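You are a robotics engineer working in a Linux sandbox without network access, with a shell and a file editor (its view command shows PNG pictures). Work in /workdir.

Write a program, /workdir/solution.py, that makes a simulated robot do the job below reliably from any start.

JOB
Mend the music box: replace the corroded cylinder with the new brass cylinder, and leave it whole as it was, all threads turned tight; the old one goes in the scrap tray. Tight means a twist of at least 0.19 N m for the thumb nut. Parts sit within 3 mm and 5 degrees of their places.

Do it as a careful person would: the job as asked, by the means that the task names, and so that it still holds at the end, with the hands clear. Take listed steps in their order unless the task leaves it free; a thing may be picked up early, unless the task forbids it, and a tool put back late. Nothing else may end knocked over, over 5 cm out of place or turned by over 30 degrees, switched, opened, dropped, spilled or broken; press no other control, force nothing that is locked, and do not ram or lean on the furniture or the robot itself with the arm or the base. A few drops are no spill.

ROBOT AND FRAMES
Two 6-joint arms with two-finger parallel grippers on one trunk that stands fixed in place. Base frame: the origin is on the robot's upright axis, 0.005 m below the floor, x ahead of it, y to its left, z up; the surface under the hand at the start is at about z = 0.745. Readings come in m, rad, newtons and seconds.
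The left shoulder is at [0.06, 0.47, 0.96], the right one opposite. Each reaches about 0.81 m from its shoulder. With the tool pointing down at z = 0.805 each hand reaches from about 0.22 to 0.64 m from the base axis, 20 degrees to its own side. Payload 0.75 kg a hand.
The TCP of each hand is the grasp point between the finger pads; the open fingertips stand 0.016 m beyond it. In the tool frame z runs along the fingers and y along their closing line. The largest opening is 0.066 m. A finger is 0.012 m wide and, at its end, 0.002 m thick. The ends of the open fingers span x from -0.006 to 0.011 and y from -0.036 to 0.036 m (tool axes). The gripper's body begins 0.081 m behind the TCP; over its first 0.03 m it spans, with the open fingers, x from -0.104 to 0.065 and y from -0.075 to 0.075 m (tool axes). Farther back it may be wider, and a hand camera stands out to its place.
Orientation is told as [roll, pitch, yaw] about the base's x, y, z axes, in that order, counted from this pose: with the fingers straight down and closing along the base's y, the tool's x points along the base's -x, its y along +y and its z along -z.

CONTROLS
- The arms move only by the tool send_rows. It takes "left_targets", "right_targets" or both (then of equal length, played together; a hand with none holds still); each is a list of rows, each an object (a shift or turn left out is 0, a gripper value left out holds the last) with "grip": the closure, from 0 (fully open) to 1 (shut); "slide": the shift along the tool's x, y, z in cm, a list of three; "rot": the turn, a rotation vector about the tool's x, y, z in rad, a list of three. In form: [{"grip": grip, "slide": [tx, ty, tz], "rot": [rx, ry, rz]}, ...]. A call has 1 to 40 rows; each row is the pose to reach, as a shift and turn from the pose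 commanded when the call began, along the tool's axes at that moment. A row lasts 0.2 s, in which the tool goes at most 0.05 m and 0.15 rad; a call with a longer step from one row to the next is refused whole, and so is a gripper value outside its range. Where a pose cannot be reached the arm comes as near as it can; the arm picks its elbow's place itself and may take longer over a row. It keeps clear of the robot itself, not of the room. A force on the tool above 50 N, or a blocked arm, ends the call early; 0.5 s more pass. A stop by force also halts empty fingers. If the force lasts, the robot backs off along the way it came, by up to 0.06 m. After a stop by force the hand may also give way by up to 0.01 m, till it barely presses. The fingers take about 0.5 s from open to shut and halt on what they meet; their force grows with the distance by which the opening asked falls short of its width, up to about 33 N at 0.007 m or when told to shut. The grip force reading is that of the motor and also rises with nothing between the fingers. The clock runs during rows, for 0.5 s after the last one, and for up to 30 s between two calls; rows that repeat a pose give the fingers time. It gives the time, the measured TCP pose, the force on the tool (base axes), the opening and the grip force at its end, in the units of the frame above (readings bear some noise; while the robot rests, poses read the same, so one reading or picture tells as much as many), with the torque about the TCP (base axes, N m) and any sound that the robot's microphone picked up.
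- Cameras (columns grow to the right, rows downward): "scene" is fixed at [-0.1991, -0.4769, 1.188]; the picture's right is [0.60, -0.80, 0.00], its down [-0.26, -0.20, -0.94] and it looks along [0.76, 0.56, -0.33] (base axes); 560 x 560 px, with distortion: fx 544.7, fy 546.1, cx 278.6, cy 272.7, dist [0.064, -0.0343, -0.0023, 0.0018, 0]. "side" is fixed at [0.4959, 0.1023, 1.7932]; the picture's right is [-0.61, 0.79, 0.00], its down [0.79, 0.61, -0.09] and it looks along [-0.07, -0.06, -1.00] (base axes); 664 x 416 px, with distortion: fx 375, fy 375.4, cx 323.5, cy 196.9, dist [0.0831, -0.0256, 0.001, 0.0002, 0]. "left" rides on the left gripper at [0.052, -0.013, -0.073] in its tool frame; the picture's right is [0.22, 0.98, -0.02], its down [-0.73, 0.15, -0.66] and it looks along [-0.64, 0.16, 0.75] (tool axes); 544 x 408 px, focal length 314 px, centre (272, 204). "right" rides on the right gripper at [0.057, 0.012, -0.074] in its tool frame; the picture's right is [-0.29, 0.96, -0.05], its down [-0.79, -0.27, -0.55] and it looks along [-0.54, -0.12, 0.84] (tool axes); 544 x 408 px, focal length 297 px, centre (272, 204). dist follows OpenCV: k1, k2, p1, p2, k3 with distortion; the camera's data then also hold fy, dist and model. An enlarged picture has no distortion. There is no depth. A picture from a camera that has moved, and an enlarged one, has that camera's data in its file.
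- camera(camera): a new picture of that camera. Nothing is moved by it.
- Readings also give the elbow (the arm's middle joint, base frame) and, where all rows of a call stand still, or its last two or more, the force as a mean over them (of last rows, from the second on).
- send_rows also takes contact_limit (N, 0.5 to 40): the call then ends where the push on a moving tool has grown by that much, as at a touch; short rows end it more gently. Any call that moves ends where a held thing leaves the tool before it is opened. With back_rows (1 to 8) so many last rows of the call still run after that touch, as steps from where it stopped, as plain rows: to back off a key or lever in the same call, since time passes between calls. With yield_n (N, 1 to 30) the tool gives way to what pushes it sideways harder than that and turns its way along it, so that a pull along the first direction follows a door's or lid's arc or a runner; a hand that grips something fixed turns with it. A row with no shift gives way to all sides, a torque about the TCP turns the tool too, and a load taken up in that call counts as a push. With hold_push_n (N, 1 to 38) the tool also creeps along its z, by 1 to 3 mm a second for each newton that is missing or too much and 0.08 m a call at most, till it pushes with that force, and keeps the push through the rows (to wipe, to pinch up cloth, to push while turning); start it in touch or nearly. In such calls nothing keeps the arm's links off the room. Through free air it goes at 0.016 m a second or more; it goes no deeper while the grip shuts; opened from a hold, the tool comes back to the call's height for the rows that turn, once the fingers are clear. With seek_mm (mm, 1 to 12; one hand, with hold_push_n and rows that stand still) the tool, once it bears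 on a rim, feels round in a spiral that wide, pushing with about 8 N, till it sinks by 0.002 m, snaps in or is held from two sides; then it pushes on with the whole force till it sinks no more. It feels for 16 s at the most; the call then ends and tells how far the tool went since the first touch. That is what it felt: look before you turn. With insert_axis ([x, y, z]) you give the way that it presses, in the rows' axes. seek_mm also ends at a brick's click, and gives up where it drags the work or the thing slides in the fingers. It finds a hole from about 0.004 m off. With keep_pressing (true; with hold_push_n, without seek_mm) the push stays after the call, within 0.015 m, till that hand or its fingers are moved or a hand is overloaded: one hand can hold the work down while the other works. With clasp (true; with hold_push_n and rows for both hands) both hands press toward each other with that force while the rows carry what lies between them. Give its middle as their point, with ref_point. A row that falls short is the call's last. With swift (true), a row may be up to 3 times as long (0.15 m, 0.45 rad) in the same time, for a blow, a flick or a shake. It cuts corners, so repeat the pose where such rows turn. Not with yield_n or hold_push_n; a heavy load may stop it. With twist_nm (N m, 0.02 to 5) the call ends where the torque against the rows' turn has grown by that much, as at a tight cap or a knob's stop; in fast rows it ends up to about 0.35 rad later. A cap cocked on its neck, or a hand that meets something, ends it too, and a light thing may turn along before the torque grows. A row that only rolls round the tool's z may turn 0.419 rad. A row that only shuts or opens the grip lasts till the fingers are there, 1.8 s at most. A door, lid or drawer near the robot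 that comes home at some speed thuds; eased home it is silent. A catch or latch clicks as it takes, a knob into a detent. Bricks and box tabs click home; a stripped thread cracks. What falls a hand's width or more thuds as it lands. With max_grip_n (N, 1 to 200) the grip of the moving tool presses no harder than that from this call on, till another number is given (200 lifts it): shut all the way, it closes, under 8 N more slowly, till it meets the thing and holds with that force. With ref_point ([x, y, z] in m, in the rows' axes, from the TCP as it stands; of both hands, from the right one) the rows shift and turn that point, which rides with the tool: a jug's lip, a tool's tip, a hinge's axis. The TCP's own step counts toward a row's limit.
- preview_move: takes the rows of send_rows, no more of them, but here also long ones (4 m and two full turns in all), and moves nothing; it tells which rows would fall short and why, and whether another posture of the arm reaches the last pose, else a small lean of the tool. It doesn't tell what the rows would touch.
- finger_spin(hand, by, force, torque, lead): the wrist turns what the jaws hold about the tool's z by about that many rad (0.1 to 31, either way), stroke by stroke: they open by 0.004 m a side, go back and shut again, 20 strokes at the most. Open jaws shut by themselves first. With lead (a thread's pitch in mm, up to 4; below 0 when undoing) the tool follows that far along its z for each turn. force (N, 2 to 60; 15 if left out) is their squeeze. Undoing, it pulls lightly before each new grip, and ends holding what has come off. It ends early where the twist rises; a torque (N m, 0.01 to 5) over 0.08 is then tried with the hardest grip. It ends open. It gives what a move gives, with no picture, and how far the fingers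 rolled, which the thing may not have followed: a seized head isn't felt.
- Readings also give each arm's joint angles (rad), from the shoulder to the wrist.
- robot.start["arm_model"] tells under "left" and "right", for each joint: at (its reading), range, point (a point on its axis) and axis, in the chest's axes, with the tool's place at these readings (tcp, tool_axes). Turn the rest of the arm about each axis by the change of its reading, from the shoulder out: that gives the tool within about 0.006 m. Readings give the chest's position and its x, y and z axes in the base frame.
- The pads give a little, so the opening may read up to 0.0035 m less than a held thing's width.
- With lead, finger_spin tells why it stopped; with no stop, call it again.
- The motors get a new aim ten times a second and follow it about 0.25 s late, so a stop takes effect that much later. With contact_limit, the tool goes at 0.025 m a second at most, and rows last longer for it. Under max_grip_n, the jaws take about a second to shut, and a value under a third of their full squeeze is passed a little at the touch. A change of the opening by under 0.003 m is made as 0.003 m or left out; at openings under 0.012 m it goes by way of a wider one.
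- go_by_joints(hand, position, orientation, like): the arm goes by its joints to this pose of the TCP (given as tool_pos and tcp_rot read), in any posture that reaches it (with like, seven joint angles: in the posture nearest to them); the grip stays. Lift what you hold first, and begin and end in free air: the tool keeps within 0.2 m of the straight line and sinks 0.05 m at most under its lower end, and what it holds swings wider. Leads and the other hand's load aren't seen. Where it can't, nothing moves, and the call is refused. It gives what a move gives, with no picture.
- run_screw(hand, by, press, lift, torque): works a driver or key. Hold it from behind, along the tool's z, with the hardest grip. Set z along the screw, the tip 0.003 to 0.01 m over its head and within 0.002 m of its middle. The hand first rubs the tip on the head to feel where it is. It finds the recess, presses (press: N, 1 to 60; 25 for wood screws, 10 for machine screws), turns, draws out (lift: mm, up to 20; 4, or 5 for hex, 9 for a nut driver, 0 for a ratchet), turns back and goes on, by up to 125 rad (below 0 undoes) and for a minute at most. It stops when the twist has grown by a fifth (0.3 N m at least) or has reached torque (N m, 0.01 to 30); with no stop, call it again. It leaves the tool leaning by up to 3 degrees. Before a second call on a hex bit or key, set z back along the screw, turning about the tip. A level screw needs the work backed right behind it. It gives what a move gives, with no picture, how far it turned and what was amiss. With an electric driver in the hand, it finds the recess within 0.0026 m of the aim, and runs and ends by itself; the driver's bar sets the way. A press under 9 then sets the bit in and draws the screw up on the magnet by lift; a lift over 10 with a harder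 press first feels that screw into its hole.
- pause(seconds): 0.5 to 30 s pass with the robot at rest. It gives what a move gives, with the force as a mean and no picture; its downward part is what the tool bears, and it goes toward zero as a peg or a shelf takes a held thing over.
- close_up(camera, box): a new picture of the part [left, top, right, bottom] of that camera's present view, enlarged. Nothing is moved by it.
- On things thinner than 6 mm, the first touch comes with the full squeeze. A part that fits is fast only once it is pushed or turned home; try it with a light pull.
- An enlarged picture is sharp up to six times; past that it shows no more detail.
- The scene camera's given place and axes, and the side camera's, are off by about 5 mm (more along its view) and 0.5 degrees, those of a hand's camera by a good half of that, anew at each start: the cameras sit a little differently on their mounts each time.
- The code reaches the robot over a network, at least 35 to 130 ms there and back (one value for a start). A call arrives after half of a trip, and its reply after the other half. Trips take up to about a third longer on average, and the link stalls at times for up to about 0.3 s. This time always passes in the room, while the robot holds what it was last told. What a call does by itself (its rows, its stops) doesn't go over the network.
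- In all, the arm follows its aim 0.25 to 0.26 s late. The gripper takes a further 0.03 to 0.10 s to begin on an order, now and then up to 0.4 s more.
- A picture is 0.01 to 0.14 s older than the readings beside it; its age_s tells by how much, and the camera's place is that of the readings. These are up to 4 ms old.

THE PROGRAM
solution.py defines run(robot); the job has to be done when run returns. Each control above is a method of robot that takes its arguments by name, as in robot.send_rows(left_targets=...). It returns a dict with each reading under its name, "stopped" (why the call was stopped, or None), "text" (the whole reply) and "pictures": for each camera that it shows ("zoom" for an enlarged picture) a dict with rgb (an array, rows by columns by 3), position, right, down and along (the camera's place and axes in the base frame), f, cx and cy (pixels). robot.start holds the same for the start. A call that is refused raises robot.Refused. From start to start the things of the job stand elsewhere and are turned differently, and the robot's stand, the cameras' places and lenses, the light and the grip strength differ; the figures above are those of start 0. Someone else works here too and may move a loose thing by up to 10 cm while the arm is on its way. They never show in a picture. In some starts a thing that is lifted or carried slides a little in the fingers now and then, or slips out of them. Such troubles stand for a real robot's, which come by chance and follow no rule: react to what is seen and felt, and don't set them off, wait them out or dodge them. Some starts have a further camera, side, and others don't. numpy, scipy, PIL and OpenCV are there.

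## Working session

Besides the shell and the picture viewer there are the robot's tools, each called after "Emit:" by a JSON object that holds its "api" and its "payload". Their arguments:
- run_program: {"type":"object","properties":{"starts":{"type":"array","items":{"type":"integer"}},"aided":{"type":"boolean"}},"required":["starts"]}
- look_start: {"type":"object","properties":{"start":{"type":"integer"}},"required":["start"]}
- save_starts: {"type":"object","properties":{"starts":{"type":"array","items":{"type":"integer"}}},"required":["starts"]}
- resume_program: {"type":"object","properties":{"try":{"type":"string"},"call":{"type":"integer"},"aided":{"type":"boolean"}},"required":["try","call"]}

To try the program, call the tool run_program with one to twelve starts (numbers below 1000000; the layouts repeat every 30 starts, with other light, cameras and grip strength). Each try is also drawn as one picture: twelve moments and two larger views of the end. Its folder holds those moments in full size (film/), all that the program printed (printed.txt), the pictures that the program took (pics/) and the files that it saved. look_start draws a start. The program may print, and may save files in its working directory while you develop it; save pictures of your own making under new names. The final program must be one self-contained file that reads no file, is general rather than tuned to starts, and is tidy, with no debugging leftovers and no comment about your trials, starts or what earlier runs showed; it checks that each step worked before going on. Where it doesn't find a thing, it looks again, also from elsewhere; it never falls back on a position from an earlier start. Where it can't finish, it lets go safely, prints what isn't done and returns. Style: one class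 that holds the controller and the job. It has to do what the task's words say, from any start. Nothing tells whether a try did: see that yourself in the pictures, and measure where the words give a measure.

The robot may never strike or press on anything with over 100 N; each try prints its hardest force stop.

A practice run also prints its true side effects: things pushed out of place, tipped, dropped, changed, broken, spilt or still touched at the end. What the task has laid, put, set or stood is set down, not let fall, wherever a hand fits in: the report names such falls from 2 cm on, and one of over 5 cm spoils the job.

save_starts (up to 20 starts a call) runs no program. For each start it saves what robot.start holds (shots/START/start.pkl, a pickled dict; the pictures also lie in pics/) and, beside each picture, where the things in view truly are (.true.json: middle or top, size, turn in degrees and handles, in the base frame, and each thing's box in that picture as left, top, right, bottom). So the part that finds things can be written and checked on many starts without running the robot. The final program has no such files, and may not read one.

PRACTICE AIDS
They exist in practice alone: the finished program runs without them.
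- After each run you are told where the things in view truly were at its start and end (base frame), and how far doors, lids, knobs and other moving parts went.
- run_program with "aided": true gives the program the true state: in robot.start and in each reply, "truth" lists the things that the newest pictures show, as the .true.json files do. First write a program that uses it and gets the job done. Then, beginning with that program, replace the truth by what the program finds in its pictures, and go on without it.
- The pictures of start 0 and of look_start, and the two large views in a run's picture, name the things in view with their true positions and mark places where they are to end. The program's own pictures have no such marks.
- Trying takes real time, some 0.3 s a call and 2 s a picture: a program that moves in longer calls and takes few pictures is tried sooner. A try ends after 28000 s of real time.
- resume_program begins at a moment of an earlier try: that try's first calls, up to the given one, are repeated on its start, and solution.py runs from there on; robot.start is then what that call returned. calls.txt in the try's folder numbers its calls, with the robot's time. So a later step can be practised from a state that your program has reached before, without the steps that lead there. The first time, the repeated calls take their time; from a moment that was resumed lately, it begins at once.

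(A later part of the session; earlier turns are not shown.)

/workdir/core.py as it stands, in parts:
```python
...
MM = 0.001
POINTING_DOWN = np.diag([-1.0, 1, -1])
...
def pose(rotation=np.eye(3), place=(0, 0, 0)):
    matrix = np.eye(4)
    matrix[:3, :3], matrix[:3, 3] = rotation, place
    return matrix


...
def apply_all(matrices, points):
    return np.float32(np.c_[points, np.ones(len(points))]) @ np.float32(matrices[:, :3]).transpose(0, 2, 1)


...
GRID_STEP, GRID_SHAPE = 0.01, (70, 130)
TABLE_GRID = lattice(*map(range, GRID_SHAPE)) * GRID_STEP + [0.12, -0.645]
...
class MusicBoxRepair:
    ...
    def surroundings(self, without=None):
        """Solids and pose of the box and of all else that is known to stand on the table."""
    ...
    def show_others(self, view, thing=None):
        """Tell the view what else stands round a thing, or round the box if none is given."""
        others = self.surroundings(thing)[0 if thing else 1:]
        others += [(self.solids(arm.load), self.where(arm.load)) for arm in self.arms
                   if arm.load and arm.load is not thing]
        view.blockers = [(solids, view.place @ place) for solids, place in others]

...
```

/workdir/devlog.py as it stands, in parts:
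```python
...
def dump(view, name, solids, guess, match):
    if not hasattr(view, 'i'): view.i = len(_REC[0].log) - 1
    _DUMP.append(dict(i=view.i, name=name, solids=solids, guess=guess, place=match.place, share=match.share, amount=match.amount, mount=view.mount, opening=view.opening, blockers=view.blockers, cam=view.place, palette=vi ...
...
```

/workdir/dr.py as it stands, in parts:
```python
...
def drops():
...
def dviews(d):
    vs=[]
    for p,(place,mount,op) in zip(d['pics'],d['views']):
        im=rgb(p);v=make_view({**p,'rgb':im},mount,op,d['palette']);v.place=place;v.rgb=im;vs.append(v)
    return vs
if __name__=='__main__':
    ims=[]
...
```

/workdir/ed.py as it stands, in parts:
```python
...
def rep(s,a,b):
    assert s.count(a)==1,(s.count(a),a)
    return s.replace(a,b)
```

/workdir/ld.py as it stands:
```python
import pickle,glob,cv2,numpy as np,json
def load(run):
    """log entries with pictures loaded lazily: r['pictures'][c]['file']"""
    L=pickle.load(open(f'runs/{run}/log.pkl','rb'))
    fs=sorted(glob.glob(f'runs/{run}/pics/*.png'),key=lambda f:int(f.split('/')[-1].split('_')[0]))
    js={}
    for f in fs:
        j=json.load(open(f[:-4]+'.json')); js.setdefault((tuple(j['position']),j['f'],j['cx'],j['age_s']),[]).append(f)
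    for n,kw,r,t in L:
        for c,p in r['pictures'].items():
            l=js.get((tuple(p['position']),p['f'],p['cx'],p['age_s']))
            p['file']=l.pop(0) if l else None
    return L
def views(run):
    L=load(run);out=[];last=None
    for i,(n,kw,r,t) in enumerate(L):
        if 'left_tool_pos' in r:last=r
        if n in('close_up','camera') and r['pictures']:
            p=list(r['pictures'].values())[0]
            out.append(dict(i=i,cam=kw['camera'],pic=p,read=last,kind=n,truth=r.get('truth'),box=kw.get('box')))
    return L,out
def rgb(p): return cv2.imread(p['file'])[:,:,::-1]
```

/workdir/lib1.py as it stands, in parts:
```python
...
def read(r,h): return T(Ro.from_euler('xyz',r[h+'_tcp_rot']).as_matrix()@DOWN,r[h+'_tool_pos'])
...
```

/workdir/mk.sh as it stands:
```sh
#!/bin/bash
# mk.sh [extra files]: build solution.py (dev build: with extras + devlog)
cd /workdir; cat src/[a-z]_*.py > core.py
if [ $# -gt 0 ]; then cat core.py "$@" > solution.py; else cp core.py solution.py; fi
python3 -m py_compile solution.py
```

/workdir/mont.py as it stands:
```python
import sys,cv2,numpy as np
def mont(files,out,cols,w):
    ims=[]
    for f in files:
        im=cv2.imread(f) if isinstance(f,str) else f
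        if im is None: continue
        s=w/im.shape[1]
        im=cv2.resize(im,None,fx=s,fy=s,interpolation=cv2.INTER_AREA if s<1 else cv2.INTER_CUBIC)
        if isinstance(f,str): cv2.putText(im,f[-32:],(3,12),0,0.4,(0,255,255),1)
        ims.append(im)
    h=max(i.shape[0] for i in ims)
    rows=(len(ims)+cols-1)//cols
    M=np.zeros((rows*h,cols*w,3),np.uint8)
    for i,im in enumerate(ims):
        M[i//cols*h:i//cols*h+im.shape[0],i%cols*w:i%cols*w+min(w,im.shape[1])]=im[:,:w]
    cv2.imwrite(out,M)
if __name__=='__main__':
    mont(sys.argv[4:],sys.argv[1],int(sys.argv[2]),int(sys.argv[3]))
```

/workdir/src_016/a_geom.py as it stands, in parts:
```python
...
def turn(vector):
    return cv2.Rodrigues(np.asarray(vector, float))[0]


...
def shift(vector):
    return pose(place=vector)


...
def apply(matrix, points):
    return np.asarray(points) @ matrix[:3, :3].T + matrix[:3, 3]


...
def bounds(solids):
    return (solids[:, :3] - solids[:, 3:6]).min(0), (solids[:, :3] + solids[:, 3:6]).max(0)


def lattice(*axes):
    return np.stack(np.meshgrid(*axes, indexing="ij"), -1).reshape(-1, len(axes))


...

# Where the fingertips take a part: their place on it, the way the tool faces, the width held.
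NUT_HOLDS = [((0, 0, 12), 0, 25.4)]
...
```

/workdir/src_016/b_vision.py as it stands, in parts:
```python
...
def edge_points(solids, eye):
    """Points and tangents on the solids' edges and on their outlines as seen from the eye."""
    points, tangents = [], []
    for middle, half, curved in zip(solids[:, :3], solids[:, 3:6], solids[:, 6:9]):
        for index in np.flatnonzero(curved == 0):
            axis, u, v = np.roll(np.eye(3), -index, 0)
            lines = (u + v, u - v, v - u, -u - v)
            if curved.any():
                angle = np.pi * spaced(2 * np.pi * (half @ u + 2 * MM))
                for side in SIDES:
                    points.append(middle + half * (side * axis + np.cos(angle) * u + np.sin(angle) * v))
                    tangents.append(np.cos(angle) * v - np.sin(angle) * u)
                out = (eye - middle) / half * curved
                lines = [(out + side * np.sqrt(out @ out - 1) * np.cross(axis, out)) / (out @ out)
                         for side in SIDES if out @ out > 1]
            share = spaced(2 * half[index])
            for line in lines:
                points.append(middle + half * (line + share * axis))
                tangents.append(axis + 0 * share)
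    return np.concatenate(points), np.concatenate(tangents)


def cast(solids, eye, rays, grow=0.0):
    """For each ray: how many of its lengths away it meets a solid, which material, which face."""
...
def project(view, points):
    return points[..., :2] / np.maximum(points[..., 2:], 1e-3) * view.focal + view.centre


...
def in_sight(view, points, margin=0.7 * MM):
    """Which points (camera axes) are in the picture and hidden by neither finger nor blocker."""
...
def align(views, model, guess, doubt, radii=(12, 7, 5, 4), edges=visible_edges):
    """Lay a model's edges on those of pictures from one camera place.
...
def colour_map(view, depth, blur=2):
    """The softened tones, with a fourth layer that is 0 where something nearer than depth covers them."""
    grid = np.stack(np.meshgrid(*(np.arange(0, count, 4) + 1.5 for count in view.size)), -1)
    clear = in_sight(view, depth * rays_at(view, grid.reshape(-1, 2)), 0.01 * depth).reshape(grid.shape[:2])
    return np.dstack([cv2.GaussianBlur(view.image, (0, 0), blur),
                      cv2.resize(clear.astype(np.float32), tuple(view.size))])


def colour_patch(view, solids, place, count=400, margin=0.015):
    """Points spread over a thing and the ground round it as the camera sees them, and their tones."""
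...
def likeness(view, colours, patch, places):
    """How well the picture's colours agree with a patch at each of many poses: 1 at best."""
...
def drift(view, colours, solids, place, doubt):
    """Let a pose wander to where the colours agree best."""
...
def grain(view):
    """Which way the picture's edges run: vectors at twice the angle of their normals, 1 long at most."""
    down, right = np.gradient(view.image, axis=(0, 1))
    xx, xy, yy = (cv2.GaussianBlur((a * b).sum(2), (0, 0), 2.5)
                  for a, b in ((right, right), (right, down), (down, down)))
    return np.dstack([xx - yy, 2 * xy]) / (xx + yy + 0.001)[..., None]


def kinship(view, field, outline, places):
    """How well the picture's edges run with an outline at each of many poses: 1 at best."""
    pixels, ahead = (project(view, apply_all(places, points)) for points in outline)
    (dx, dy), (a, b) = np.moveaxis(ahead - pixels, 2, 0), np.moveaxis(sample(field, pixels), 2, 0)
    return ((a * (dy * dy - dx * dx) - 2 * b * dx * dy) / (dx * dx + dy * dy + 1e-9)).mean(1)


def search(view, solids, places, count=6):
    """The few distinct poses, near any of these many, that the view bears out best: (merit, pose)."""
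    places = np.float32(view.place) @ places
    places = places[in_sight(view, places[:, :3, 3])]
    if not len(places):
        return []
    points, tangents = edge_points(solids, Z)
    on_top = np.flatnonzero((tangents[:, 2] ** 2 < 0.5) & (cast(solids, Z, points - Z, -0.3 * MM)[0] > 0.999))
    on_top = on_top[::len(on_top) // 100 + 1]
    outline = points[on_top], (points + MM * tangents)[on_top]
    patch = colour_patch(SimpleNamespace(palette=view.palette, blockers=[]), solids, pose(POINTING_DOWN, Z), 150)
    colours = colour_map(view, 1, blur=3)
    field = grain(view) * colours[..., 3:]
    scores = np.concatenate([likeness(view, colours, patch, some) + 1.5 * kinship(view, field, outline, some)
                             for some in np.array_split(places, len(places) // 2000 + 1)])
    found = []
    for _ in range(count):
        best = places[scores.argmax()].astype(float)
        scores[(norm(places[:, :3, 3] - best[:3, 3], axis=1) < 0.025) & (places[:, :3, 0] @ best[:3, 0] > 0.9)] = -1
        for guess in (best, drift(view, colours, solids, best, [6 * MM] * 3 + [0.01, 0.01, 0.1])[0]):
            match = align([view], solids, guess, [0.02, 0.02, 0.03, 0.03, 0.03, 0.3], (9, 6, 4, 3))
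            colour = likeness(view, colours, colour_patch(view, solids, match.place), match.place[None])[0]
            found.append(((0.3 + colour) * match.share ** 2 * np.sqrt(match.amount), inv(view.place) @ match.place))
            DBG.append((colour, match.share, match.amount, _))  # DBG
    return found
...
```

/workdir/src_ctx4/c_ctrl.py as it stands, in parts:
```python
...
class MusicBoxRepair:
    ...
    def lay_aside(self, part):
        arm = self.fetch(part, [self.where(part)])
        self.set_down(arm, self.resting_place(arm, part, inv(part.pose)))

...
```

View /workdir/v/a.png

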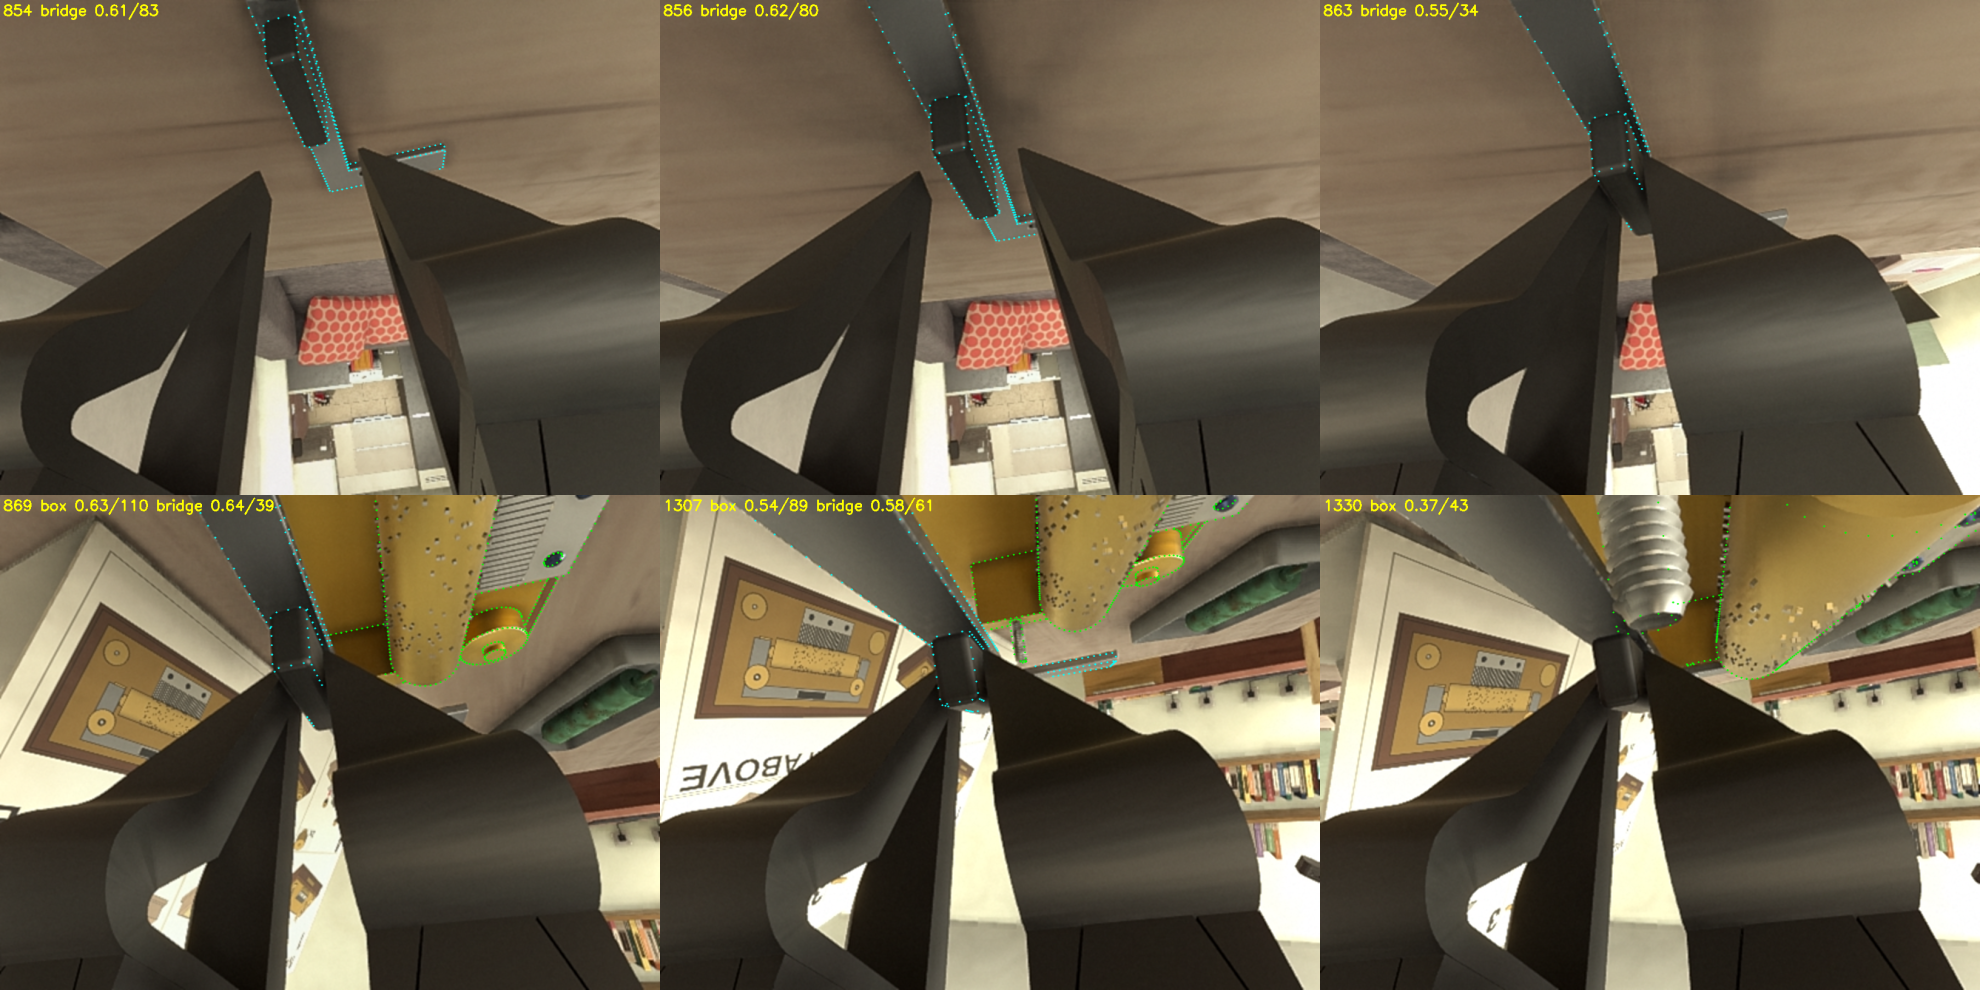

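```bash
cd /workdir && export OMP_NUM_THREADS=1 OPENBLAS_NUM_THREADS=1 && python3 dr.py; grep -B12 "Trouble stopped" runs/017_start74/out.txt runs/017_start91/out.txt | grep "pick\|hand over\|set down\|fit\|Trouble" | cut -c1-150
```

```text
0 72 left  from h142 away   6 h 12 tilt 0 xxx.xx.x
1 72 right from h 75 away  32 h 81 tilt 90 xx.xx..x
2 72 bridg not seen
3 72 corro not seen
4 72 brass not seen
5 73 left  from h138 away   5 h 11 tilt 0 xxxxx..x
6 73 right from h 83 away 111 h 10 tilt 180 x..x..xx
7 73 bridg from h146 away  37 h 31 tilt 49 xxxxx..x
8 73 corro from h 70 away   2 h 71 tilt 0 xxxxx.x.
9 73 brass from h 71 away  20 h 34 tilt 13 xx...x.x
10 74 left  from h138 away 166 h  3 tilt 180 x...xxxx
11 74 right from h139 away   7 h -0 tilt 0 xx..xxxx
12 74 bridg from h 72 away 149 h -5 tilt 162 xx.x..xx
13 74 corro from h181 away 228 h-679 tilt 135 ........
14 74 brass not seen
15 75 left  from h 83 away  15 h 88 tilt 126 xx..xx.x
16 75 right from h140 away 127 h 11 tilt 180 xx...xxx
17 75 bridg from h 74 away 170 h  4 tilt 162 xx....xx
18 75 corro from h149 away 118 h 15 tilt 153 ........
19 75 brass from h157 away  63 h 15 tilt 45 xx...x.x
20 76 left  from h 83 away 121 h 16 tilt 90 ..x.x..x
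21 76 right from h 83 away 160 h 11 tilt 180 x...x.xx
22 76 bridg from h 74 away  12 h 87 tilt 0 xx.xx.xx
23 76 corro from h 70 away   4 h 72 tilt 0 xx.xx.xx
24 76 brass from h 97 away   4 h 38 tilt 0 xx...xxx
25 77 left  from h 84 away  47 h 85 tilt 152 xxxx..xx
26 77 right from h139 away  17 h 12 tilt 90 xx..xxx.
27 77 bridg from h 75 away 157 h  2 tilt 162 xxxx..xx
28 77 corro from h149 away 352 h-588 tilt 99 ........
29 77 brass from h 55 away   6 h 34 tilt 45 xx..xxxx
30 78 left  from h142 away  15 h 11 tilt 0 xxxxx...
31 78 right from h137 away  10 h 94 tilt 0 xxxxx..x
32 78 bridg from h 70 away  21 h 74 tilt 0 xxxxx..x
33 78 corro from h155 away 197 h  9 tilt 64 x.......
34 78 brass from h118 away  11 h 28 tilt 0 xx..xxxx
35 79 left  from h 55 away   5 h 14 tilt 0 xxxxx..x
36 79 right from h 82 away   7 h 95 tilt 0 xxxxx..x
37 79 bridg from h 73 away  26 h 84 tilt 0 xxxxx..x
38 79 corro from h157 away  20 h 32 tilt 40 xxx.x...
39 79 brass from h 77 away   5 h 35 tilt 0 xx..xxxx
40 90 left  from h140 away  16 h 10 tilt 0 xxxxx..x
41 90 right from h139 away  34 h 12 tilt 90 xx.xx.xx
42 90 bridg from h144 away 160 h  9 tilt 0 .xx.x...
43 90 corro from h145 away 257 h 17 tilt 26 ..x.x...
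44 90 brass from h151 away 490 h-725 tilt 149 ........
45 91 left  from h139 away   9 h 12 tilt 0 xx..xxxx
46 91 right from h 83 away   6 h 95 tilt 0 xx...xxx
47 91 bridg from h140 away  97 h 30 tilt 97 xx..xxxx
48 91 corro from h 70 away   7 h 74 tilt 79 xx..xxxx
49 91 brass from h157 away   7 h 36 tilt 23 xx...x.x
runs/017_start74/out.txt-set down bridge
runs/017_start74/out.txt:Trouble stopped in row 6 (right hand): the held thing left the tool; the commanded pose is now the measured one
runs/017_start91/out.txt-pick right thumb nut
runs/017_start91/out.txt:Trouble stopped in row 11 (right hand): the held thing left the tool; the commanded pose is now the measured one
```

View /workdir/v/a.png

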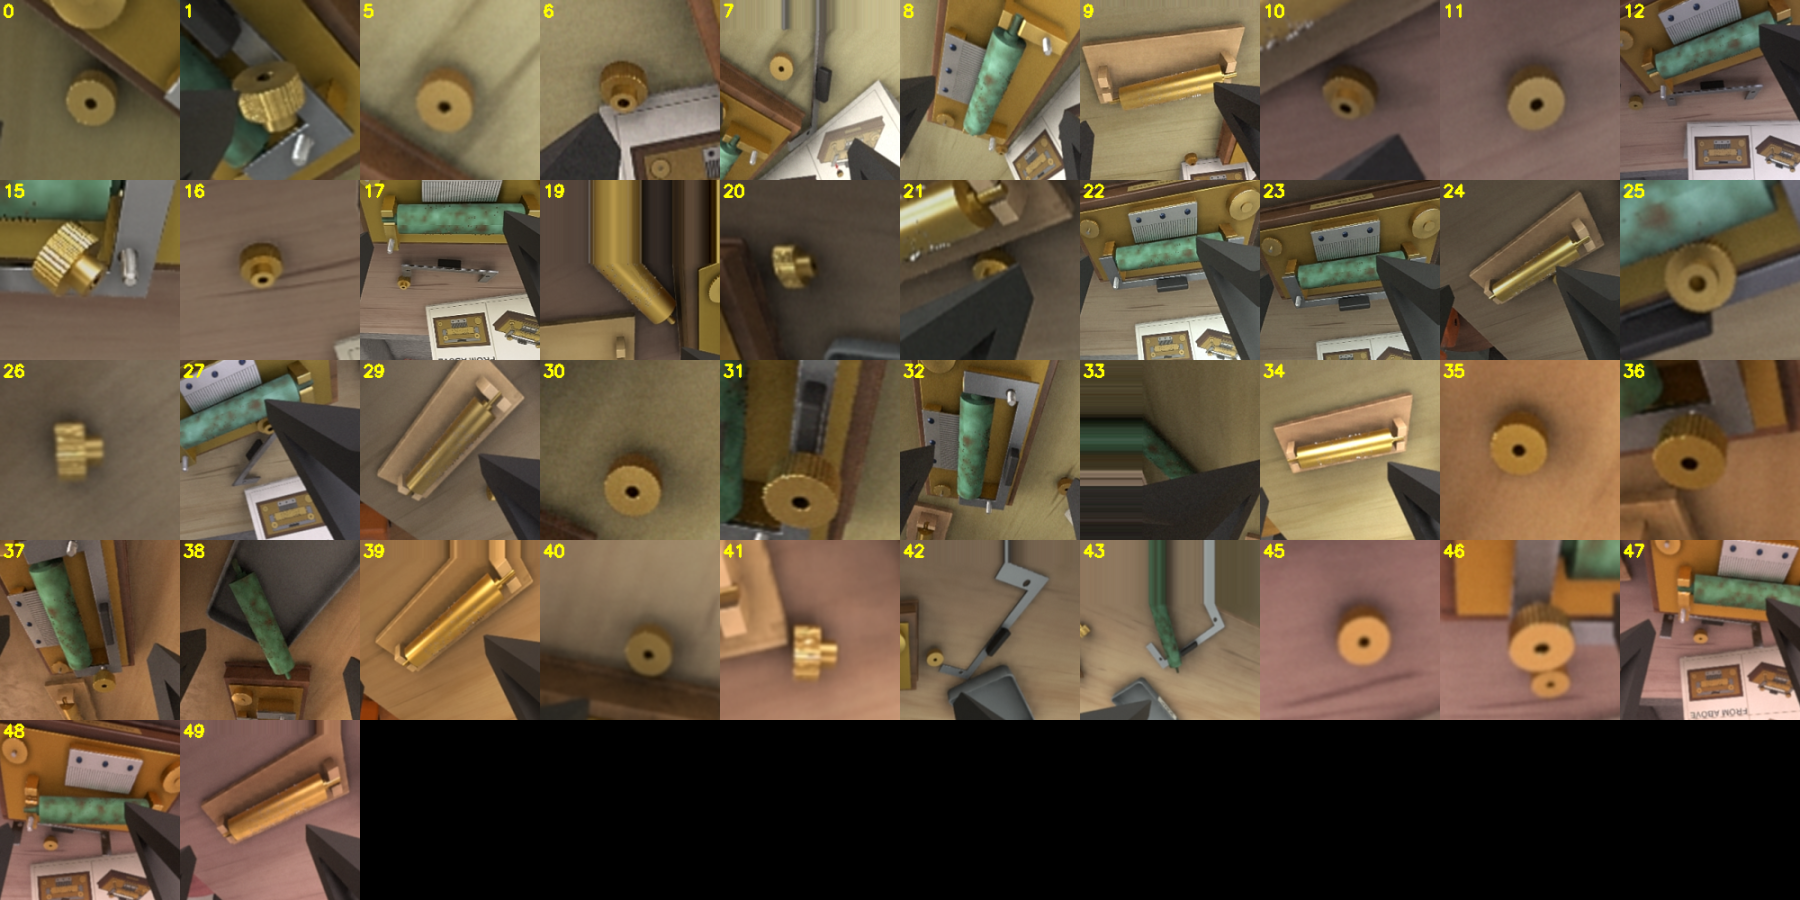

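```bash
cd /workdir && export OMP_NUM_THREADS=1 OPENBLAS_NUM_THREADS=1 && cp -r src src_ctx6 && cat ed.py
python3 - <<'E'
from ed import *
s=open('src/b_vision.py').read()
i=s.index('def search(')
s=s[:i]+'''def search(view, solids, places, tilt, count=6):
    """The few distinct poses that the view bears out best: (merit, pose).

    They lie near any of the many given, which differ only in place and heading, and within tilt of them.
    """
    posture, up = places[0, :3, :3], places[0, 2, :3]
    places = np.float32(view.place) @ places
    places = places[in_sight(view, apply_all(places, [middle(solids)])[:, 0])]
    if not len(places):
        return []
    points, tangents = edge_points(solids, up)
    on_top = np.flatnonzero(((tangents @ up) ** 2 < 0.5) & (cast(solids, up, points - up, -0.3 * MM)[0] > 0.999))
    on_top = on_top[::len(on_top) // 100 + 1]
    outline = points[on_top], (points + MM * tangents)[on_top]
    patch = colour_patch(SimpleNamespace(palette=view.palette, blockers=[]), solids,
                         pose(POINTING_DOWN @ posture, Z), 150)
    colours = colour_map(view, 1, blur=3)
    field = grain(view) * colours[..., 3:]
    scores = np.concatenate([likeness(view, colours, patch, some) + 1.5 * kinship(view, field, outline, some)
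                             for some in np.array_split(places, len(places) // 2000 + 1)])
    found = []
    for _ in range(count):
        best = places[scores.argmax()].astype(float)
        scores[(norm(places[:, :3, 3] - best[:3, 3], axis=1) < 0.025) & (places[:, :3, 1] @ best[:3, 1] > 0.9)] = -1
        for guess in (best, drift(view, colours, solids, best, [6 * MM] * 3 + [tilt / 3, tilt / 3, 0.1])[0]):
            match = align([view], solids, guess, [0.02, 0.02, 0.03, tilt, tilt, 0.3], (9, 6, 4, 3))
            colour = likeness(view, colours, colour_patch(view, solids, match.place), match.place[None])[0]
            found.append(((0.3 + colour) * match.share ** 2 * np.sqrt(match.amount), inv(view.place) @ match.place))
            DBG.append((colour, match.share, match.amount, _))  # DBG
    return found
DBG = []  # DBG
'''
open('src/b_vision.py','w').write(s)
E
python3 - <<'E'
import pickle
from dr import *
d=drops()[12]
print(d['truth']); print([ (t[0] is None, t[1]) for t in d['things']]); print(d.keys())
d=drops()[22];print(d['truth'],d['T']['music box'])
print(drops()[26]['truth'],drops()[0]['truth'])
E
```

```text
def sub(s,a,b,new):
    i=s.index(a);k=s.index(b,i) if b else len(s)
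    return s[:i]+new+s[k:]
def rep(s,a,b):
    assert s.count(a)==1,(s.count(a),a)
    return s.replace(a,b)
{'name': 'bearing bridge', 'centre': [0.605, -0.132, 0.736], 'size': [0.166, 0.06, 0.02], 'yaw': -101.0, 'tilt': 162, 'foot_top_z': [0.717, 0.755]}
[(False, True), (False, False), (False, True), (False, False), (False, False), (False, False)]
dict_keys(['i', 'name', 'part', 'at', 'idx', 'views', 'est', 'palette', 'things', 'run', 'pics', 'start', 'T', 'truth'])
{'name': 'bearing bridge', 'centre': [0.451, -0.005, 0.817], 'size': [0.172, 0.062, 0.021], 'yaw': -80.0, 'tilt': 0, 'foot_top_z': [0.806, 0.827]} {'name': 'music box', 'centre': [0.433, -0.009, 0.779], 'size': [0.251, 0.146, 0.094], 'yaw': -80.0, 'tilt': 0, 'foot_top_z': [0.732, 0.826]}
{'name': 'thumb nut', 'centre': [0.589, -0.34, 0.756], 'size': [0.028, 0.028, 0.021], 'yaw': 139.0, 'tilt': 90, 'foot_top_z': [0.736, 0.775]} {'name': 'thumb nut', 'centre': [0.437, 0.069, 0.741], 'size': [0.024, 0.024, 0.019], 'yaw': -21.0, 'tilt': 0, 'foot_top_z': [0.731, 0.75]}
```

```bash
cd /workdir && export OMP_NUM_THREADS=1 OPENBLAS_NUM_THREADS=1 && python3 - <<'E'
from ed import *
s=open('src/a_geom.py').read()
s=rep(s,'''def lattice(*axes):''','''def middle(solids):
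    return sum(bounds(solids)) / 2


def lowest(solids, up):
    """The height of the solids' lowest point, counted along up from their origin."""
    reach, curved = abs(solids[:, 3:6] * up), solids[:, 6:9]
    return (solids[:, :3] @ up - (reach * (1 - curved)).sum(1) - norm(reach * curved, axis=1)).min()


def postures(tilts, step=10, span=360):
    """Ways in which a thing may lie: for each tilt, its turns about the upright, every so many degrees."""
    return [np.float32([pose(turn(Z * np.radians(spin)) @ turn(tilt)) for spin in range(0, span, step)])
            for tilt in tilts]


def lattice(*axes):''')
s=rep(s,'''# Where the fingertips take''','''# The first posture is the usual one; a part that has fallen may lie in any.
BOX_POSTURES, TRAY_POSTURES = postures([0 * X]), postures([0 * X], span=180)
NUT_POSTURES = postures([0 * Y, np.pi * Y], 360) + postures([0.95 * Y, 1.57 * Y, 2.3 * Y], 30)
BRIDGE_POSTURES = postures([0 * X, 2.83 * X, -1.7 * X, 0.8 * X, -0.8 * X, 0.3 * Y, -0.3 * Y])
CYLINDER_POSTURES = postures([0 * Y, 0.25 * Y, -0.25 * Y], span=180)

# Where the fingertips take''')
open('src/a_geom.py','w').write(s)
s=open('src/b_vision.py').read()
s=s.replace("for middle, half, curved in zip","for centre, half, curved in zip").replace("points.append(middle + half","points.append(centre + half").replace("(eye - middle) / half","(eye - centre) / half")
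open('src/b_vision.py','w').write(s)
E
./mk.sh devlog.py
cat > d1.py <<'E'
import sys,time
from dr import *
np.set_printoptions(precision=3,suppress=True)
class R: pass
def job(d):
    r=R();r.start=d['start'];j=MusicBoxRepair(r);j.estimate=d['est'].copy();j.palette=d['palette']
    for t,(p,s,m) in zip(j.things,d['things']): t.pose,t.seated,t.model=p,s,m
    part=next(t for t in j.things if t.name==d['part']);part.pose=None;part.seated=False
    if d['part'][0]!='l':
        ns=[t for t in d['T'].values() if t['name']=='thumb nut' and t is not d['truth'] and t['centre']!=d['truth']['centre']]
        for n,t in zip([n for n in j.nuts if n is not part],ns): n.pose=shift(t['centre'])@pose(turn(Y*np.radians(t['tilt'])))@shift(-Z*0.01);n.seated=False
    return j,part
def ground(self):
    eye, heights = np.array([0.45, 0, self.table + 50]), 0
    rays = np.c_[TABLE_GRID - eye[:2], np.full(len(TABLE_GRID), -50)]
    for solids, place in self.surroundings():
        heights = np.maximum(heights, 50 * (1 - cast(solids, apply(inv(place), eye), rays @ place[:3, :3])[0]))
    return self.table + cv2.dilate(heights.reshape(GRID_SHAPE), None).ravel()
def cands(j,views,part,cells):
    solids=j.solids(part);g=ground(j);found=[]
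    P=NUT_POSTURES if part in j.nuts else BRIDGE_POSTURES if part is j.bridge else CYLINDER_POSTURES
    for n,turns in enumerate(P):
        places=np.repeat(turns[:,None],cells.sum(),1)
        places[...,:2,3]=TABLE_GRID[cells]-(turns[:,None,:2,:3]@middle(solids))
        places[...,2,3]=g[cells]-lowest(solids,turns[0,2,:3])
        for k,v in enumerate(views):
            j.show_others(v,part)
            found+=[(m,p,n,k) for m,p in search(v,solids,places.reshape(-1,4,4),0.3,4)]
    return sorted(found,key=lambda e:-e[0])
if __name__=='__main__':
  D=drops();out={}
  for k in map(int,sys.argv[2:]):
    d=D[k];j,part=job(d);vs=dviews(d);t0=time.time()
    f=cands(j,vs[:2],part,norm(TABLE_GRID-d['at'][:2],axis=1)<0.2)
    out[k]=f;c=middle(j.solids(part))
    print(k,d['part'][:5],'tilt',d['truth']['tilt'],'%.0fs'%(time.time()-t0),' | '.join('%.2f p%d v%d e%.0f t%.0f'%(m,n,v,norm(apply(p,c)-d['truth']['centre'])*1e3,np.degrees(np.arccos(p[2,2]))) for m,p,n,v in f[:6]),flush=True)
  pickle.dump(out,open('v/c%s.pkl'%sys.argv[1],'wb'))
E
python3 d1.py a 0 1 5 6 10 11 15 16 21 25 26 30 31 35 36 40 41 45 46 8 9 19 23 24 29 34 38 39 48 49 > v/a.txt 2>&1 & python3 d1.py b 7 12 17 22 27 32 37 42 47 > v/b.txt 2>&1; wait; cat v/a.txt v/b.txt
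```

```text
0 left  tilt 0 9s 1.35 p0 v1 e5 t3 | 1.30 p1 v1 e6 t179 | 1.26 p0 v1 e6 t5 | 1.13 p0 v0 e4 t3 | 1.12 p1 v0 e8 t178 | 1.12 p1 v0 e10 t180
1 right tilt 90 8s 0.41 p2 v1 e211 t42 | 0.39 p2 v1 e211 t40 | 0.38 p2 v1 e194 t37 | 0.34 p2 v0 e198 t54 | 0.34 p4 v0 e190 t141 | 0.34 p2 v0 e193 t52
5 left  tilt 0 8s 1.65 p1 v1 e8 t178 | 1.59 p0 v1 e5 t2 | 1.57 p1 v0 e9 t179 | 1.54 p0 v0 e5 t2 | 1.53 p0 v0 e6 t4 | 1.48 p0 v1 e5 t4
6 right tilt 180 8s 0.62 p2 v1 e100 t51 | 0.58 p4 v1 e114 t131 | 0.58 p3 v1 e146 t129 | 0.57 p2 v1 e104 t52 | 0.44 p3 v0 e204 t121 | 0.40 p4 v1 e48 t130
10 left  tilt 180 8s 1.43 p0 v0 e6 t3 | 1.36 p1 v0 e7 t157 | 1.26 p0 v0 e2 t7 | 0.95 p3 v0 e10 t88 | 0.94 p3 v0 e6 t91 | 0.89 p3 v0 e9 t101
11 right tilt 0 8s 1.67 p0 v1 e12 t3 | 1.63 p0 v0 e9 t5 | 1.61 p0 v0 e9 t3 | 1.60 p1 v0 e18 t179 | 1.50 p0 v1 e11 t6 | 1.50 p1 v1 e20 t179
15 left  tilt 126 8s 0.14 p0 v1 e48 t11 | 0.05 p1 v1 e53 t174 | 0.05 p4 v1 e214 t127 | 0.04 p4 v1 e205 t128 | 0.04 p4 v1 e200 t128 | 0.04 p4 v0 e216 t133
16 right tilt 180 8s 2.75 p1 v0 e6 t178 | 2.37 p1 v0 e6 t173 | 2.34 p1 v0 e7 t172 | 2.01 p4 v0 e12 t137 | 1.88 p3 v0 e5 t87 | 1.81 p4 v0 e10 t135
21 right tilt 180 9s 0.05 p4 v0 e217 t142 | 0.05 p2 v1 e326 t46 | 0.03 p4 v1 e180 t131 | 0.02 p1 v0 e227 t157 | 0.02 p2 v1 e310 t54 | 0.02 p4 v1 e328 t128
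25 left  tilt 152 9s 0.05 p3 v1 e182 t124 | 0.05 p2 v1 e165 t55 | 0.03 p2 v0 e220 t31 | 0.03 p3 v0 e206 t113 | 0.03 p2 v1 e223 t61 | 0.02 p1 v0 e183 t157
26 right tilt 90 9s 2.04 p3 v1 e3 t92 | 1.88 p4 v1 e3 t139 | 1.87 p4 v1 e3 t138 | 1.25 p3 v1 e3 t94 | 0.95 p0 v1 e7 t21 | 0.86 p1 v1 e7 t159
30 left  tilt 0 9s 1.99 p1 v0 e17 t179 | 1.97 p0 v0 e15 t3 | 1.97 p0 v1 e14 t2 | 1.90 p0 v0 e15 t5 | 1.89 p1 v1 e15 t180 | 1.82 p0 v1 e14 t5
31 right tilt 0 9s 1.27 p0 v1 e10 t1 | 1.10 p1 v1 e14 t175 | 0.37 p2 v1 e135 t52 | 0.34 p2 v0 e166 t55 | 0.34 p2 v1 e187 t38 | 0.31 p2 v0 e160 t55
35 left  tilt 0 9s 1.97 p0 v1 e9 t3 | 1.93 p1 v1 e4 t179 | 1.93 p0 v1 e9 t6 | 1.91 p0 v0 e10 t4 | 1.88 p1 v0 e5 t179 | 1.86 p0 v0 e11 t6
36 right tilt 0 8s 0.67 p1 v0 e8 t174 | 0.67 p0 v0 e12 t3 | 0.46 p1 v0 e8 t170 | 0.20 p2 v0 e122 t54 | 0.17 p0 v0 e22 t13 | 0.15 p1 v1 e127 t178
40 left  tilt 0 9s 1.38 p0 v0 e14 t5 | 1.37 p0 v0 e14 t8 | 1.36 p1 v1 e16 t179 | 1.33 p0 v1 e14 t4 | 1.22 p0 v1 e15 t5 | 1.19 p4 v0 e15 t114
41 right tilt 90 9s 1.98 p3 v1 e12 t91 | 1.97 p3 v1 e12 t91 | 0.89 p3 v1 e13 t100 | 0.88 p4 v0 e15 t121 | 0.85 p2 v1 e16 t54 | 0.83 p3 v1 e14 t85
45 left  tilt 0 9s 1.62 p0 v1 e10 t5 | 1.60 p0 v0 e8 t5 | 1.59 p0 v1 e10 t7 | 1.58 p1 v0 e9 t179 | 1.57 p0 v0 e9 t7 | 1.51 p2 v1 e14 t36
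46 right tilt 0 9s 0.07 p2 v0 e199 t35 | 0.04 p4 v0 e204 t143 | 0.03 p4 v1 e173 t128 | 0.03 p4 v0 e184 t130 | 0.02 p4 v0 e146 t130 | 0.02 p4 v0 e148 t143
8 corro tilt 0 7s 0.46 p0 v0 e96 t16 | 0.37 p2 v0 e106 t18 | 0.35 p2 v0 e118 t25 | 0.34 p0 v0 e164 t13 | 0.34 p2 v0 e146 t14 | 0.32 p2 v0 e160 t19
9 brass tilt 13 8s 2.99 p2 v0 e2 t28 | 2.99 p0 v0 e2 t25 | 2.91 p2 v0 e2 t29 | 2.89 p0 v0 e2 t27 | 2.00 p1 v0 e17 t20 | 1.97 p1 v1 e7 t9
19 brass tilt 45 7s 4.08 p0 v1 e8 t0 | 4.06 p0 v1 e9 t11 | 4.01 p1 v1 e9 t5 | 3.88 p0 v1 e9 t10 | 3.40 p0 v0 e7 t14 | 3.36 p2 v0 e6 t12
23 corro tilt 0 7s 0.55 p0 v0 e145 t24 | 0.49 p2 v0 e215 t0 | 0.48 p1 v0 e220 t8 | 0.45 p2 v0 e216 t4 | 0.44 p0 v0 e166 t12 | 0.36 p1 v0 e216 t14
24 brass tilt 0 7s 1.83 p0 v1 e11 t15 | 1.76 p1 v1 e11 t12 | 1.51 p2 v1 e11 t10 | 1.39 p2 v0 e6 t11 | 1.38 p2 v0 e6 t3 | 1.29 p1 v0 e7 t16
29 brass tilt 45 8s 2.45 p1 v1 e186 t7 | 2.29 p0 v1 e203 t10 | 2.26 p2 v1 e194 t15 | 2.14 p2 v1 e193 t16 | 2.10 p2 v0 e5 t19 | 2.05 p2 v0 e5 t16
34 brass tilt 0 7s 1.43 p0 v0 e13 t13 | 1.43 p2 v1 e8 t15 | 1.42 p0 v0 e13 t2 | 1.40 p2 v0 e13 t12 | 1.37 p1 v0 e13 t12 | 1.36 p2 v0 e13 t12
38 corro tilt 40 7s 2.09 p2 v1 e174 t16 | 2.06 p0 v1 e175 t13 | 1.90 p1 v1 e182 t5 | 1.83 p0 v1 e185 t5 | 1.80 p2 v1 e186 t11 | 1.74 p2 v1 e169 t15
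39 brass tilt 0 7s 2.99 p2 v0 e7 t7 | 2.90 p1 v0 e6 t25 | 2.82 p2 v0 e7 t25 | 2.74 p0 v0 e6 t10 | 2.74 p1 v0 e6 t24 | 2.71 p0 v0 e6 t5
48 corro tilt 79 7s 1.78 p0 v1 e218 t17 | 1.56 p1 v1 e222 t8 | 1.51 p1 v1 e210 t12 | 1.48 p0 v1 e220 t13 | 1.41 p2 v1 e218 t15 | 1.39 p2 v1 e235 t10
49 brass tilt 23 7s 2.01 p2 v0 e6 t16 | 2.00 p1 v0 e6 t17 | 1.99 p0 v0 e6 t22 | 1.97 p1 v0 e6 t10 | 1.96 p1 v0 e6 t6 | 1.93 p0 v0 e6 t17
7 bridg tilt 49 25s 2.54 p4 v1 e4 t49 | 2.52 p4 v1 e5 t49 | 2.42 p3 v1 e36 t54 | 1.63 p3 v0 e46 t48 | 1.56 p3 v0 e46 t47 | 1.19 p4 v0 e8 t45
12 bridg tilt 162 23s 2.57 p1 v1 e9 t160 | 2.56 p1 v1 e9 t160 | 2.52 p1 v1 e9 t160 | 1.74 p1 v0 e9 t162 | 1.73 p1 v0 e9 t161 | 1.36 p3 v1 e22 t20
17 bridg tilt 162 25s 2.54 p1 v0 e6 t161 | 2.53 p1 v0 e6 t162 | 2.02 p1 v1 e11 t158 | 1.95 p1 v1 e8 t159 | 1.22 p2 v0 e34 t115 | 1.18 p0 v1 e38 t31
22 bridg tilt 0 26s 0.49 p0 v0 e146 t8 | 0.44 p5 v0 e122 t32 | 0.43 p5 v1 e225 t23 | 0.40 p5 v0 e141 t52 | 0.40 p4 v1 e207 t54 | 0.39 p4 v0 e130 t24
27 bridg tilt 162 25s 2.21 p1 v1 e6 t161 | 2.18 p1 v1 e6 t161 | 1.21 p1 v0 e10 t162 | 1.14 p1 v0 e14 t161 | 1.05 p0 v1 e16 t19 | 1.05 p0 v1 e15 t19
32 bridg tilt 0 26s 0.96 p1 v0 e177 t145 | 0.70 p3 v1 e158 t37 | 0.62 p1 v0 e175 t145 | 0.60 p3 v0 e184 t67 | 0.35 p4 v1 e190 t36 | 0.32 p4 v1 e212 t60
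37 bridg tilt 0 24s 0.64 p5 v1 e81 t15 | 0.50 p6 v1 e87 t25 | 0.48 p4 v0 e206 t44 | 0.46 p1 v1 e190 t147 | 0.41 p5 v1 e87 t19 | 0.40 p4 v0 e208 t40
42 bridg tilt 0 25s 4.72 p6 v1 e13 t2 | 4.57 p0 v1 e13 t1 | 4.51 p5 v1 e13 t1 | 4.51 p0 v1 e13 t1 | 4.47 p5 v1 e13 t1 | 4.46 p5 v1 e13 t1
47 bridg tilt 97 25s 1.10 p2 v1 e10 t83 | 0.98 p2 v1 e34 t103 | 0.93 p2 v1 e23 t93 | 0.80 p2 v1 e48 t103 | 0.77 p2 v1 e53 t101 | 0.70 p4 v1 e19 t48
```

```bash
cd /workdir && export OMP_NUM_THREADS=1 OPENBLAS_NUM_THREADS=1 && sed -i 's/colours = colour_map(view, 1, blur=3)/colours = colour_map(view, 0.13, blur=3)/' src/b_vision.py && ./mk.sh devlog.py && (python3 d1.py a 1 15 25 31 36 46 6 21 0 10 8 23 48 38 29 > v/a.txt 2>&1 & python3 d1.py b 22 32 37 47 12 > v/b.txt 2>&1; wait; cat v/a.txt v/b.txt); cat > d2.py <<'E'
from dr import *
ims=[]
D=drops()
for k in map(int,sys.argv[1:]):
    d=D[k]
    for v in dviews(d)[:2]:
        im=np.ascontiguousarray(v.rgb[:,:,::-1]);c=project(v,apply(v.place,d['truth']['centre']));cv2.circle(im,tuple(map(int,c)),35,(0,0,255),1);cv2.putText(im,str(k),(3,18),0,0.6,(0,255,255),2);ims.append(im[:300])
mont(ims,'v/a.png',4,490)
E
python3 d2.py 1 15 25 46 38 48 32 37
```

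```text
1 right tilt 90 8s 1.27 p2 v0 e69 t55 | 1.24 p4 v0 e145 t130 | 1.21 p2 v0 e69 t55 | 1.11 p4 v0 e156 t129 | 1.03 p4 v0 e69 t123 | 1.00 p4 v0 e70 t123
15 left  tilt 126 8s 1.89 p2 v0 e46 t71 | 1.31 p2 v0 e49 t55 | 1.31 p4 v0 e68 t130 | 1.29 p0 v0 e82 t1 | 1.26 p3 v1 e57 t84 | 1.16 p2 v0 e99 t52
25 left  tilt 152 8s 1.31 p4 v1 e15 t141 | 1.31 p4 v1 e15 t141 | 1.29 p2 v0 e46 t54 | 1.28 p4 v0 e48 t126 | 1.24 p2 v0 e38 t54 | 1.19 p2 v0 e35 t50
31 right tilt 0 8s 2.13 p0 v1 e10 t1 | 2.13 p0 v1 e10 t1 | 2.04 p2 v1 e14 t47 | 1.98 p2 v1 e14 t47 | 1.83 p0 v0 e12 t3 | 1.71 p0 v0 e12 t3
36 right tilt 0 8s 3.17 p0 v0 e9 t3 | 3.11 p0 v0 e9 t3 | 2.64 p0 v0 e11 t4 | 2.17 p0 v0 e12 t3 | 2.05 p2 v0 e9 t46 | 2.04 p2 v0 e8 t48
46 right tilt 0 8s 1.79 p2 v1 e9 t47 | 1.69 p2 v1 e8 t48 | 1.34 p1 v1 e10 t173 | 1.32 p1 v1 e11 t174 | 1.19 p2 v1 e137 t45 | 1.18 p1 v1 e141 t174
6 right tilt 180 9s 2.50 p1 v0 e4 t178 | 2.19 p4 v1 e238 t146 | 1.95 p1 v0 e4 t157 | 1.93 p4 v0 e12 t137 | 1.89 p4 v0 e14 t137 | 1.78 p0 v0 e9 t7
21 right tilt 180 9s 0.89 p1 v0 e6 t177 | 0.88 p2 v0 e180 t52 | 0.86 p2 v0 e180 t53 | 0.81 p1 v0 e4 t172 | 0.61 p2 v0 e201 t45 | 0.60 p2 v1 e160 t53
0 left  tilt 0 8s 1.56 p0 v0 e101 t4 | 1.55 p0 v0 e101 t4 | 1.46 p0 v0 e4 t4 | 1.45 p0 v1 e5 t3 | 1.44 p0 v0 e4 t3 | 1.40 p1 v1 e6 t179
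10 left  tilt 180 8s 2.37 p1 v0 e6 t178 | 1.92 p4 v0 e24 t136 | 1.80 p0 v0 e3 t4 | 1.80 p0 v1 e192 t1 | 1.79 p0 v0 e2 t4 | 1.78 p4 v0 e22 t135
8 corro tilt 0 7s 4.66 p2 v1 e3 t1 | 4.66 p0 v1 e3 t2 | 4.62 p2 v1 e3 t4 | 4.58 p0 v1 e3 t1 | 4.58 p1 v1 e3 t1 | 4.46 p0 v1 e3 t10
23 corro tilt 0 8s 3.93 p2 v0 e4 t19 | 3.83 p0 v0 e4 t4 | 3.80 p0 v0 e3 t16 | 3.56 p1 v0 e3 t6 | 3.16 p1 v0 e3 t1 | 2.58 p0 v1 e4 t0
48 corro tilt 79 7s 5.19 p2 v0 e5 t1 | 5.14 p0 v0 e5 t1 | 5.08 p1 v0 e5 t2 | 5.08 p2 v0 e5 t7 | 5.03 p1 v0 e5 t2 | 5.02 p2 v0 e5 t1
38 corro tilt 40 7s 5.71 p0 v0 e7 t13 | 5.46 p1 v0 e7 t13 | 4.21 p1 v1 e6 t15 | 4.17 p2 v1 e6 t14 | 4.14 p0 v1 e6 t15 | 4.12 p1 v1 e6 t13
29 brass tilt 45 7s 2.29 p0 v1 e203 t10 | 2.18 p2 v0 e5 t22 | 2.10 p2 v0 e5 t24 | 2.10 p1 v0 e4 t14 | 2.09 p0 v0 e5 t25 | 1.85 p0 v1 e200 t3
22 bridg tilt 0 24s 4.49 p0 v1 e7 t0 | 4.48 p0 v1 e6 t1 | 2.13 p3 v0 e43 t48 | 1.39 p3 v0 e98 t44 | 1.39 p1 v0 e145 t164 | 1.29 p3 v0 e43 t51
32 bridg tilt 0 25s 4.25 p1 v0 e13 t175 | 4.22 p1 v0 e12 t174 | 3.80 p0 v0 e14 t1 | 3.69 p0 v0 e14 t1 | 3.46 p0 v1 e11 t1 | 2.98 p1 v0 e11 t166
37 bridg tilt 0 26s 4.58 p0 v0 e7 t1 | 4.56 p0 v0 e7 t1 | 3.89 p5 v0 e13 t4 | 3.47 p5 v0 e47 t7 | 2.98 p0 v1 e23 t3 | 2.84 p0 v1 e21 t1
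47 bridg tilt 97 25s 2.58 p2 v1 e35 t103 | 1.60 p2 v1 e61 t103 | 1.48 p4 v1 e17 t53 | 1.22 p4 v1 e27 t51 | 1.19 p2 v1 e59 t100 | 1.19 p2 v1 e10 t83
12 bridg tilt 162 23s 2.92 p1 v1 e9 t160 | 2.88 p1 v1 e9 t160 | 2.87 p1 v1 e9 t160 | 2.30 p1 v0 e9 t161 | 2.18 p1 v0 e10 t161 | 1.37 p6 v1 e21 t20
```

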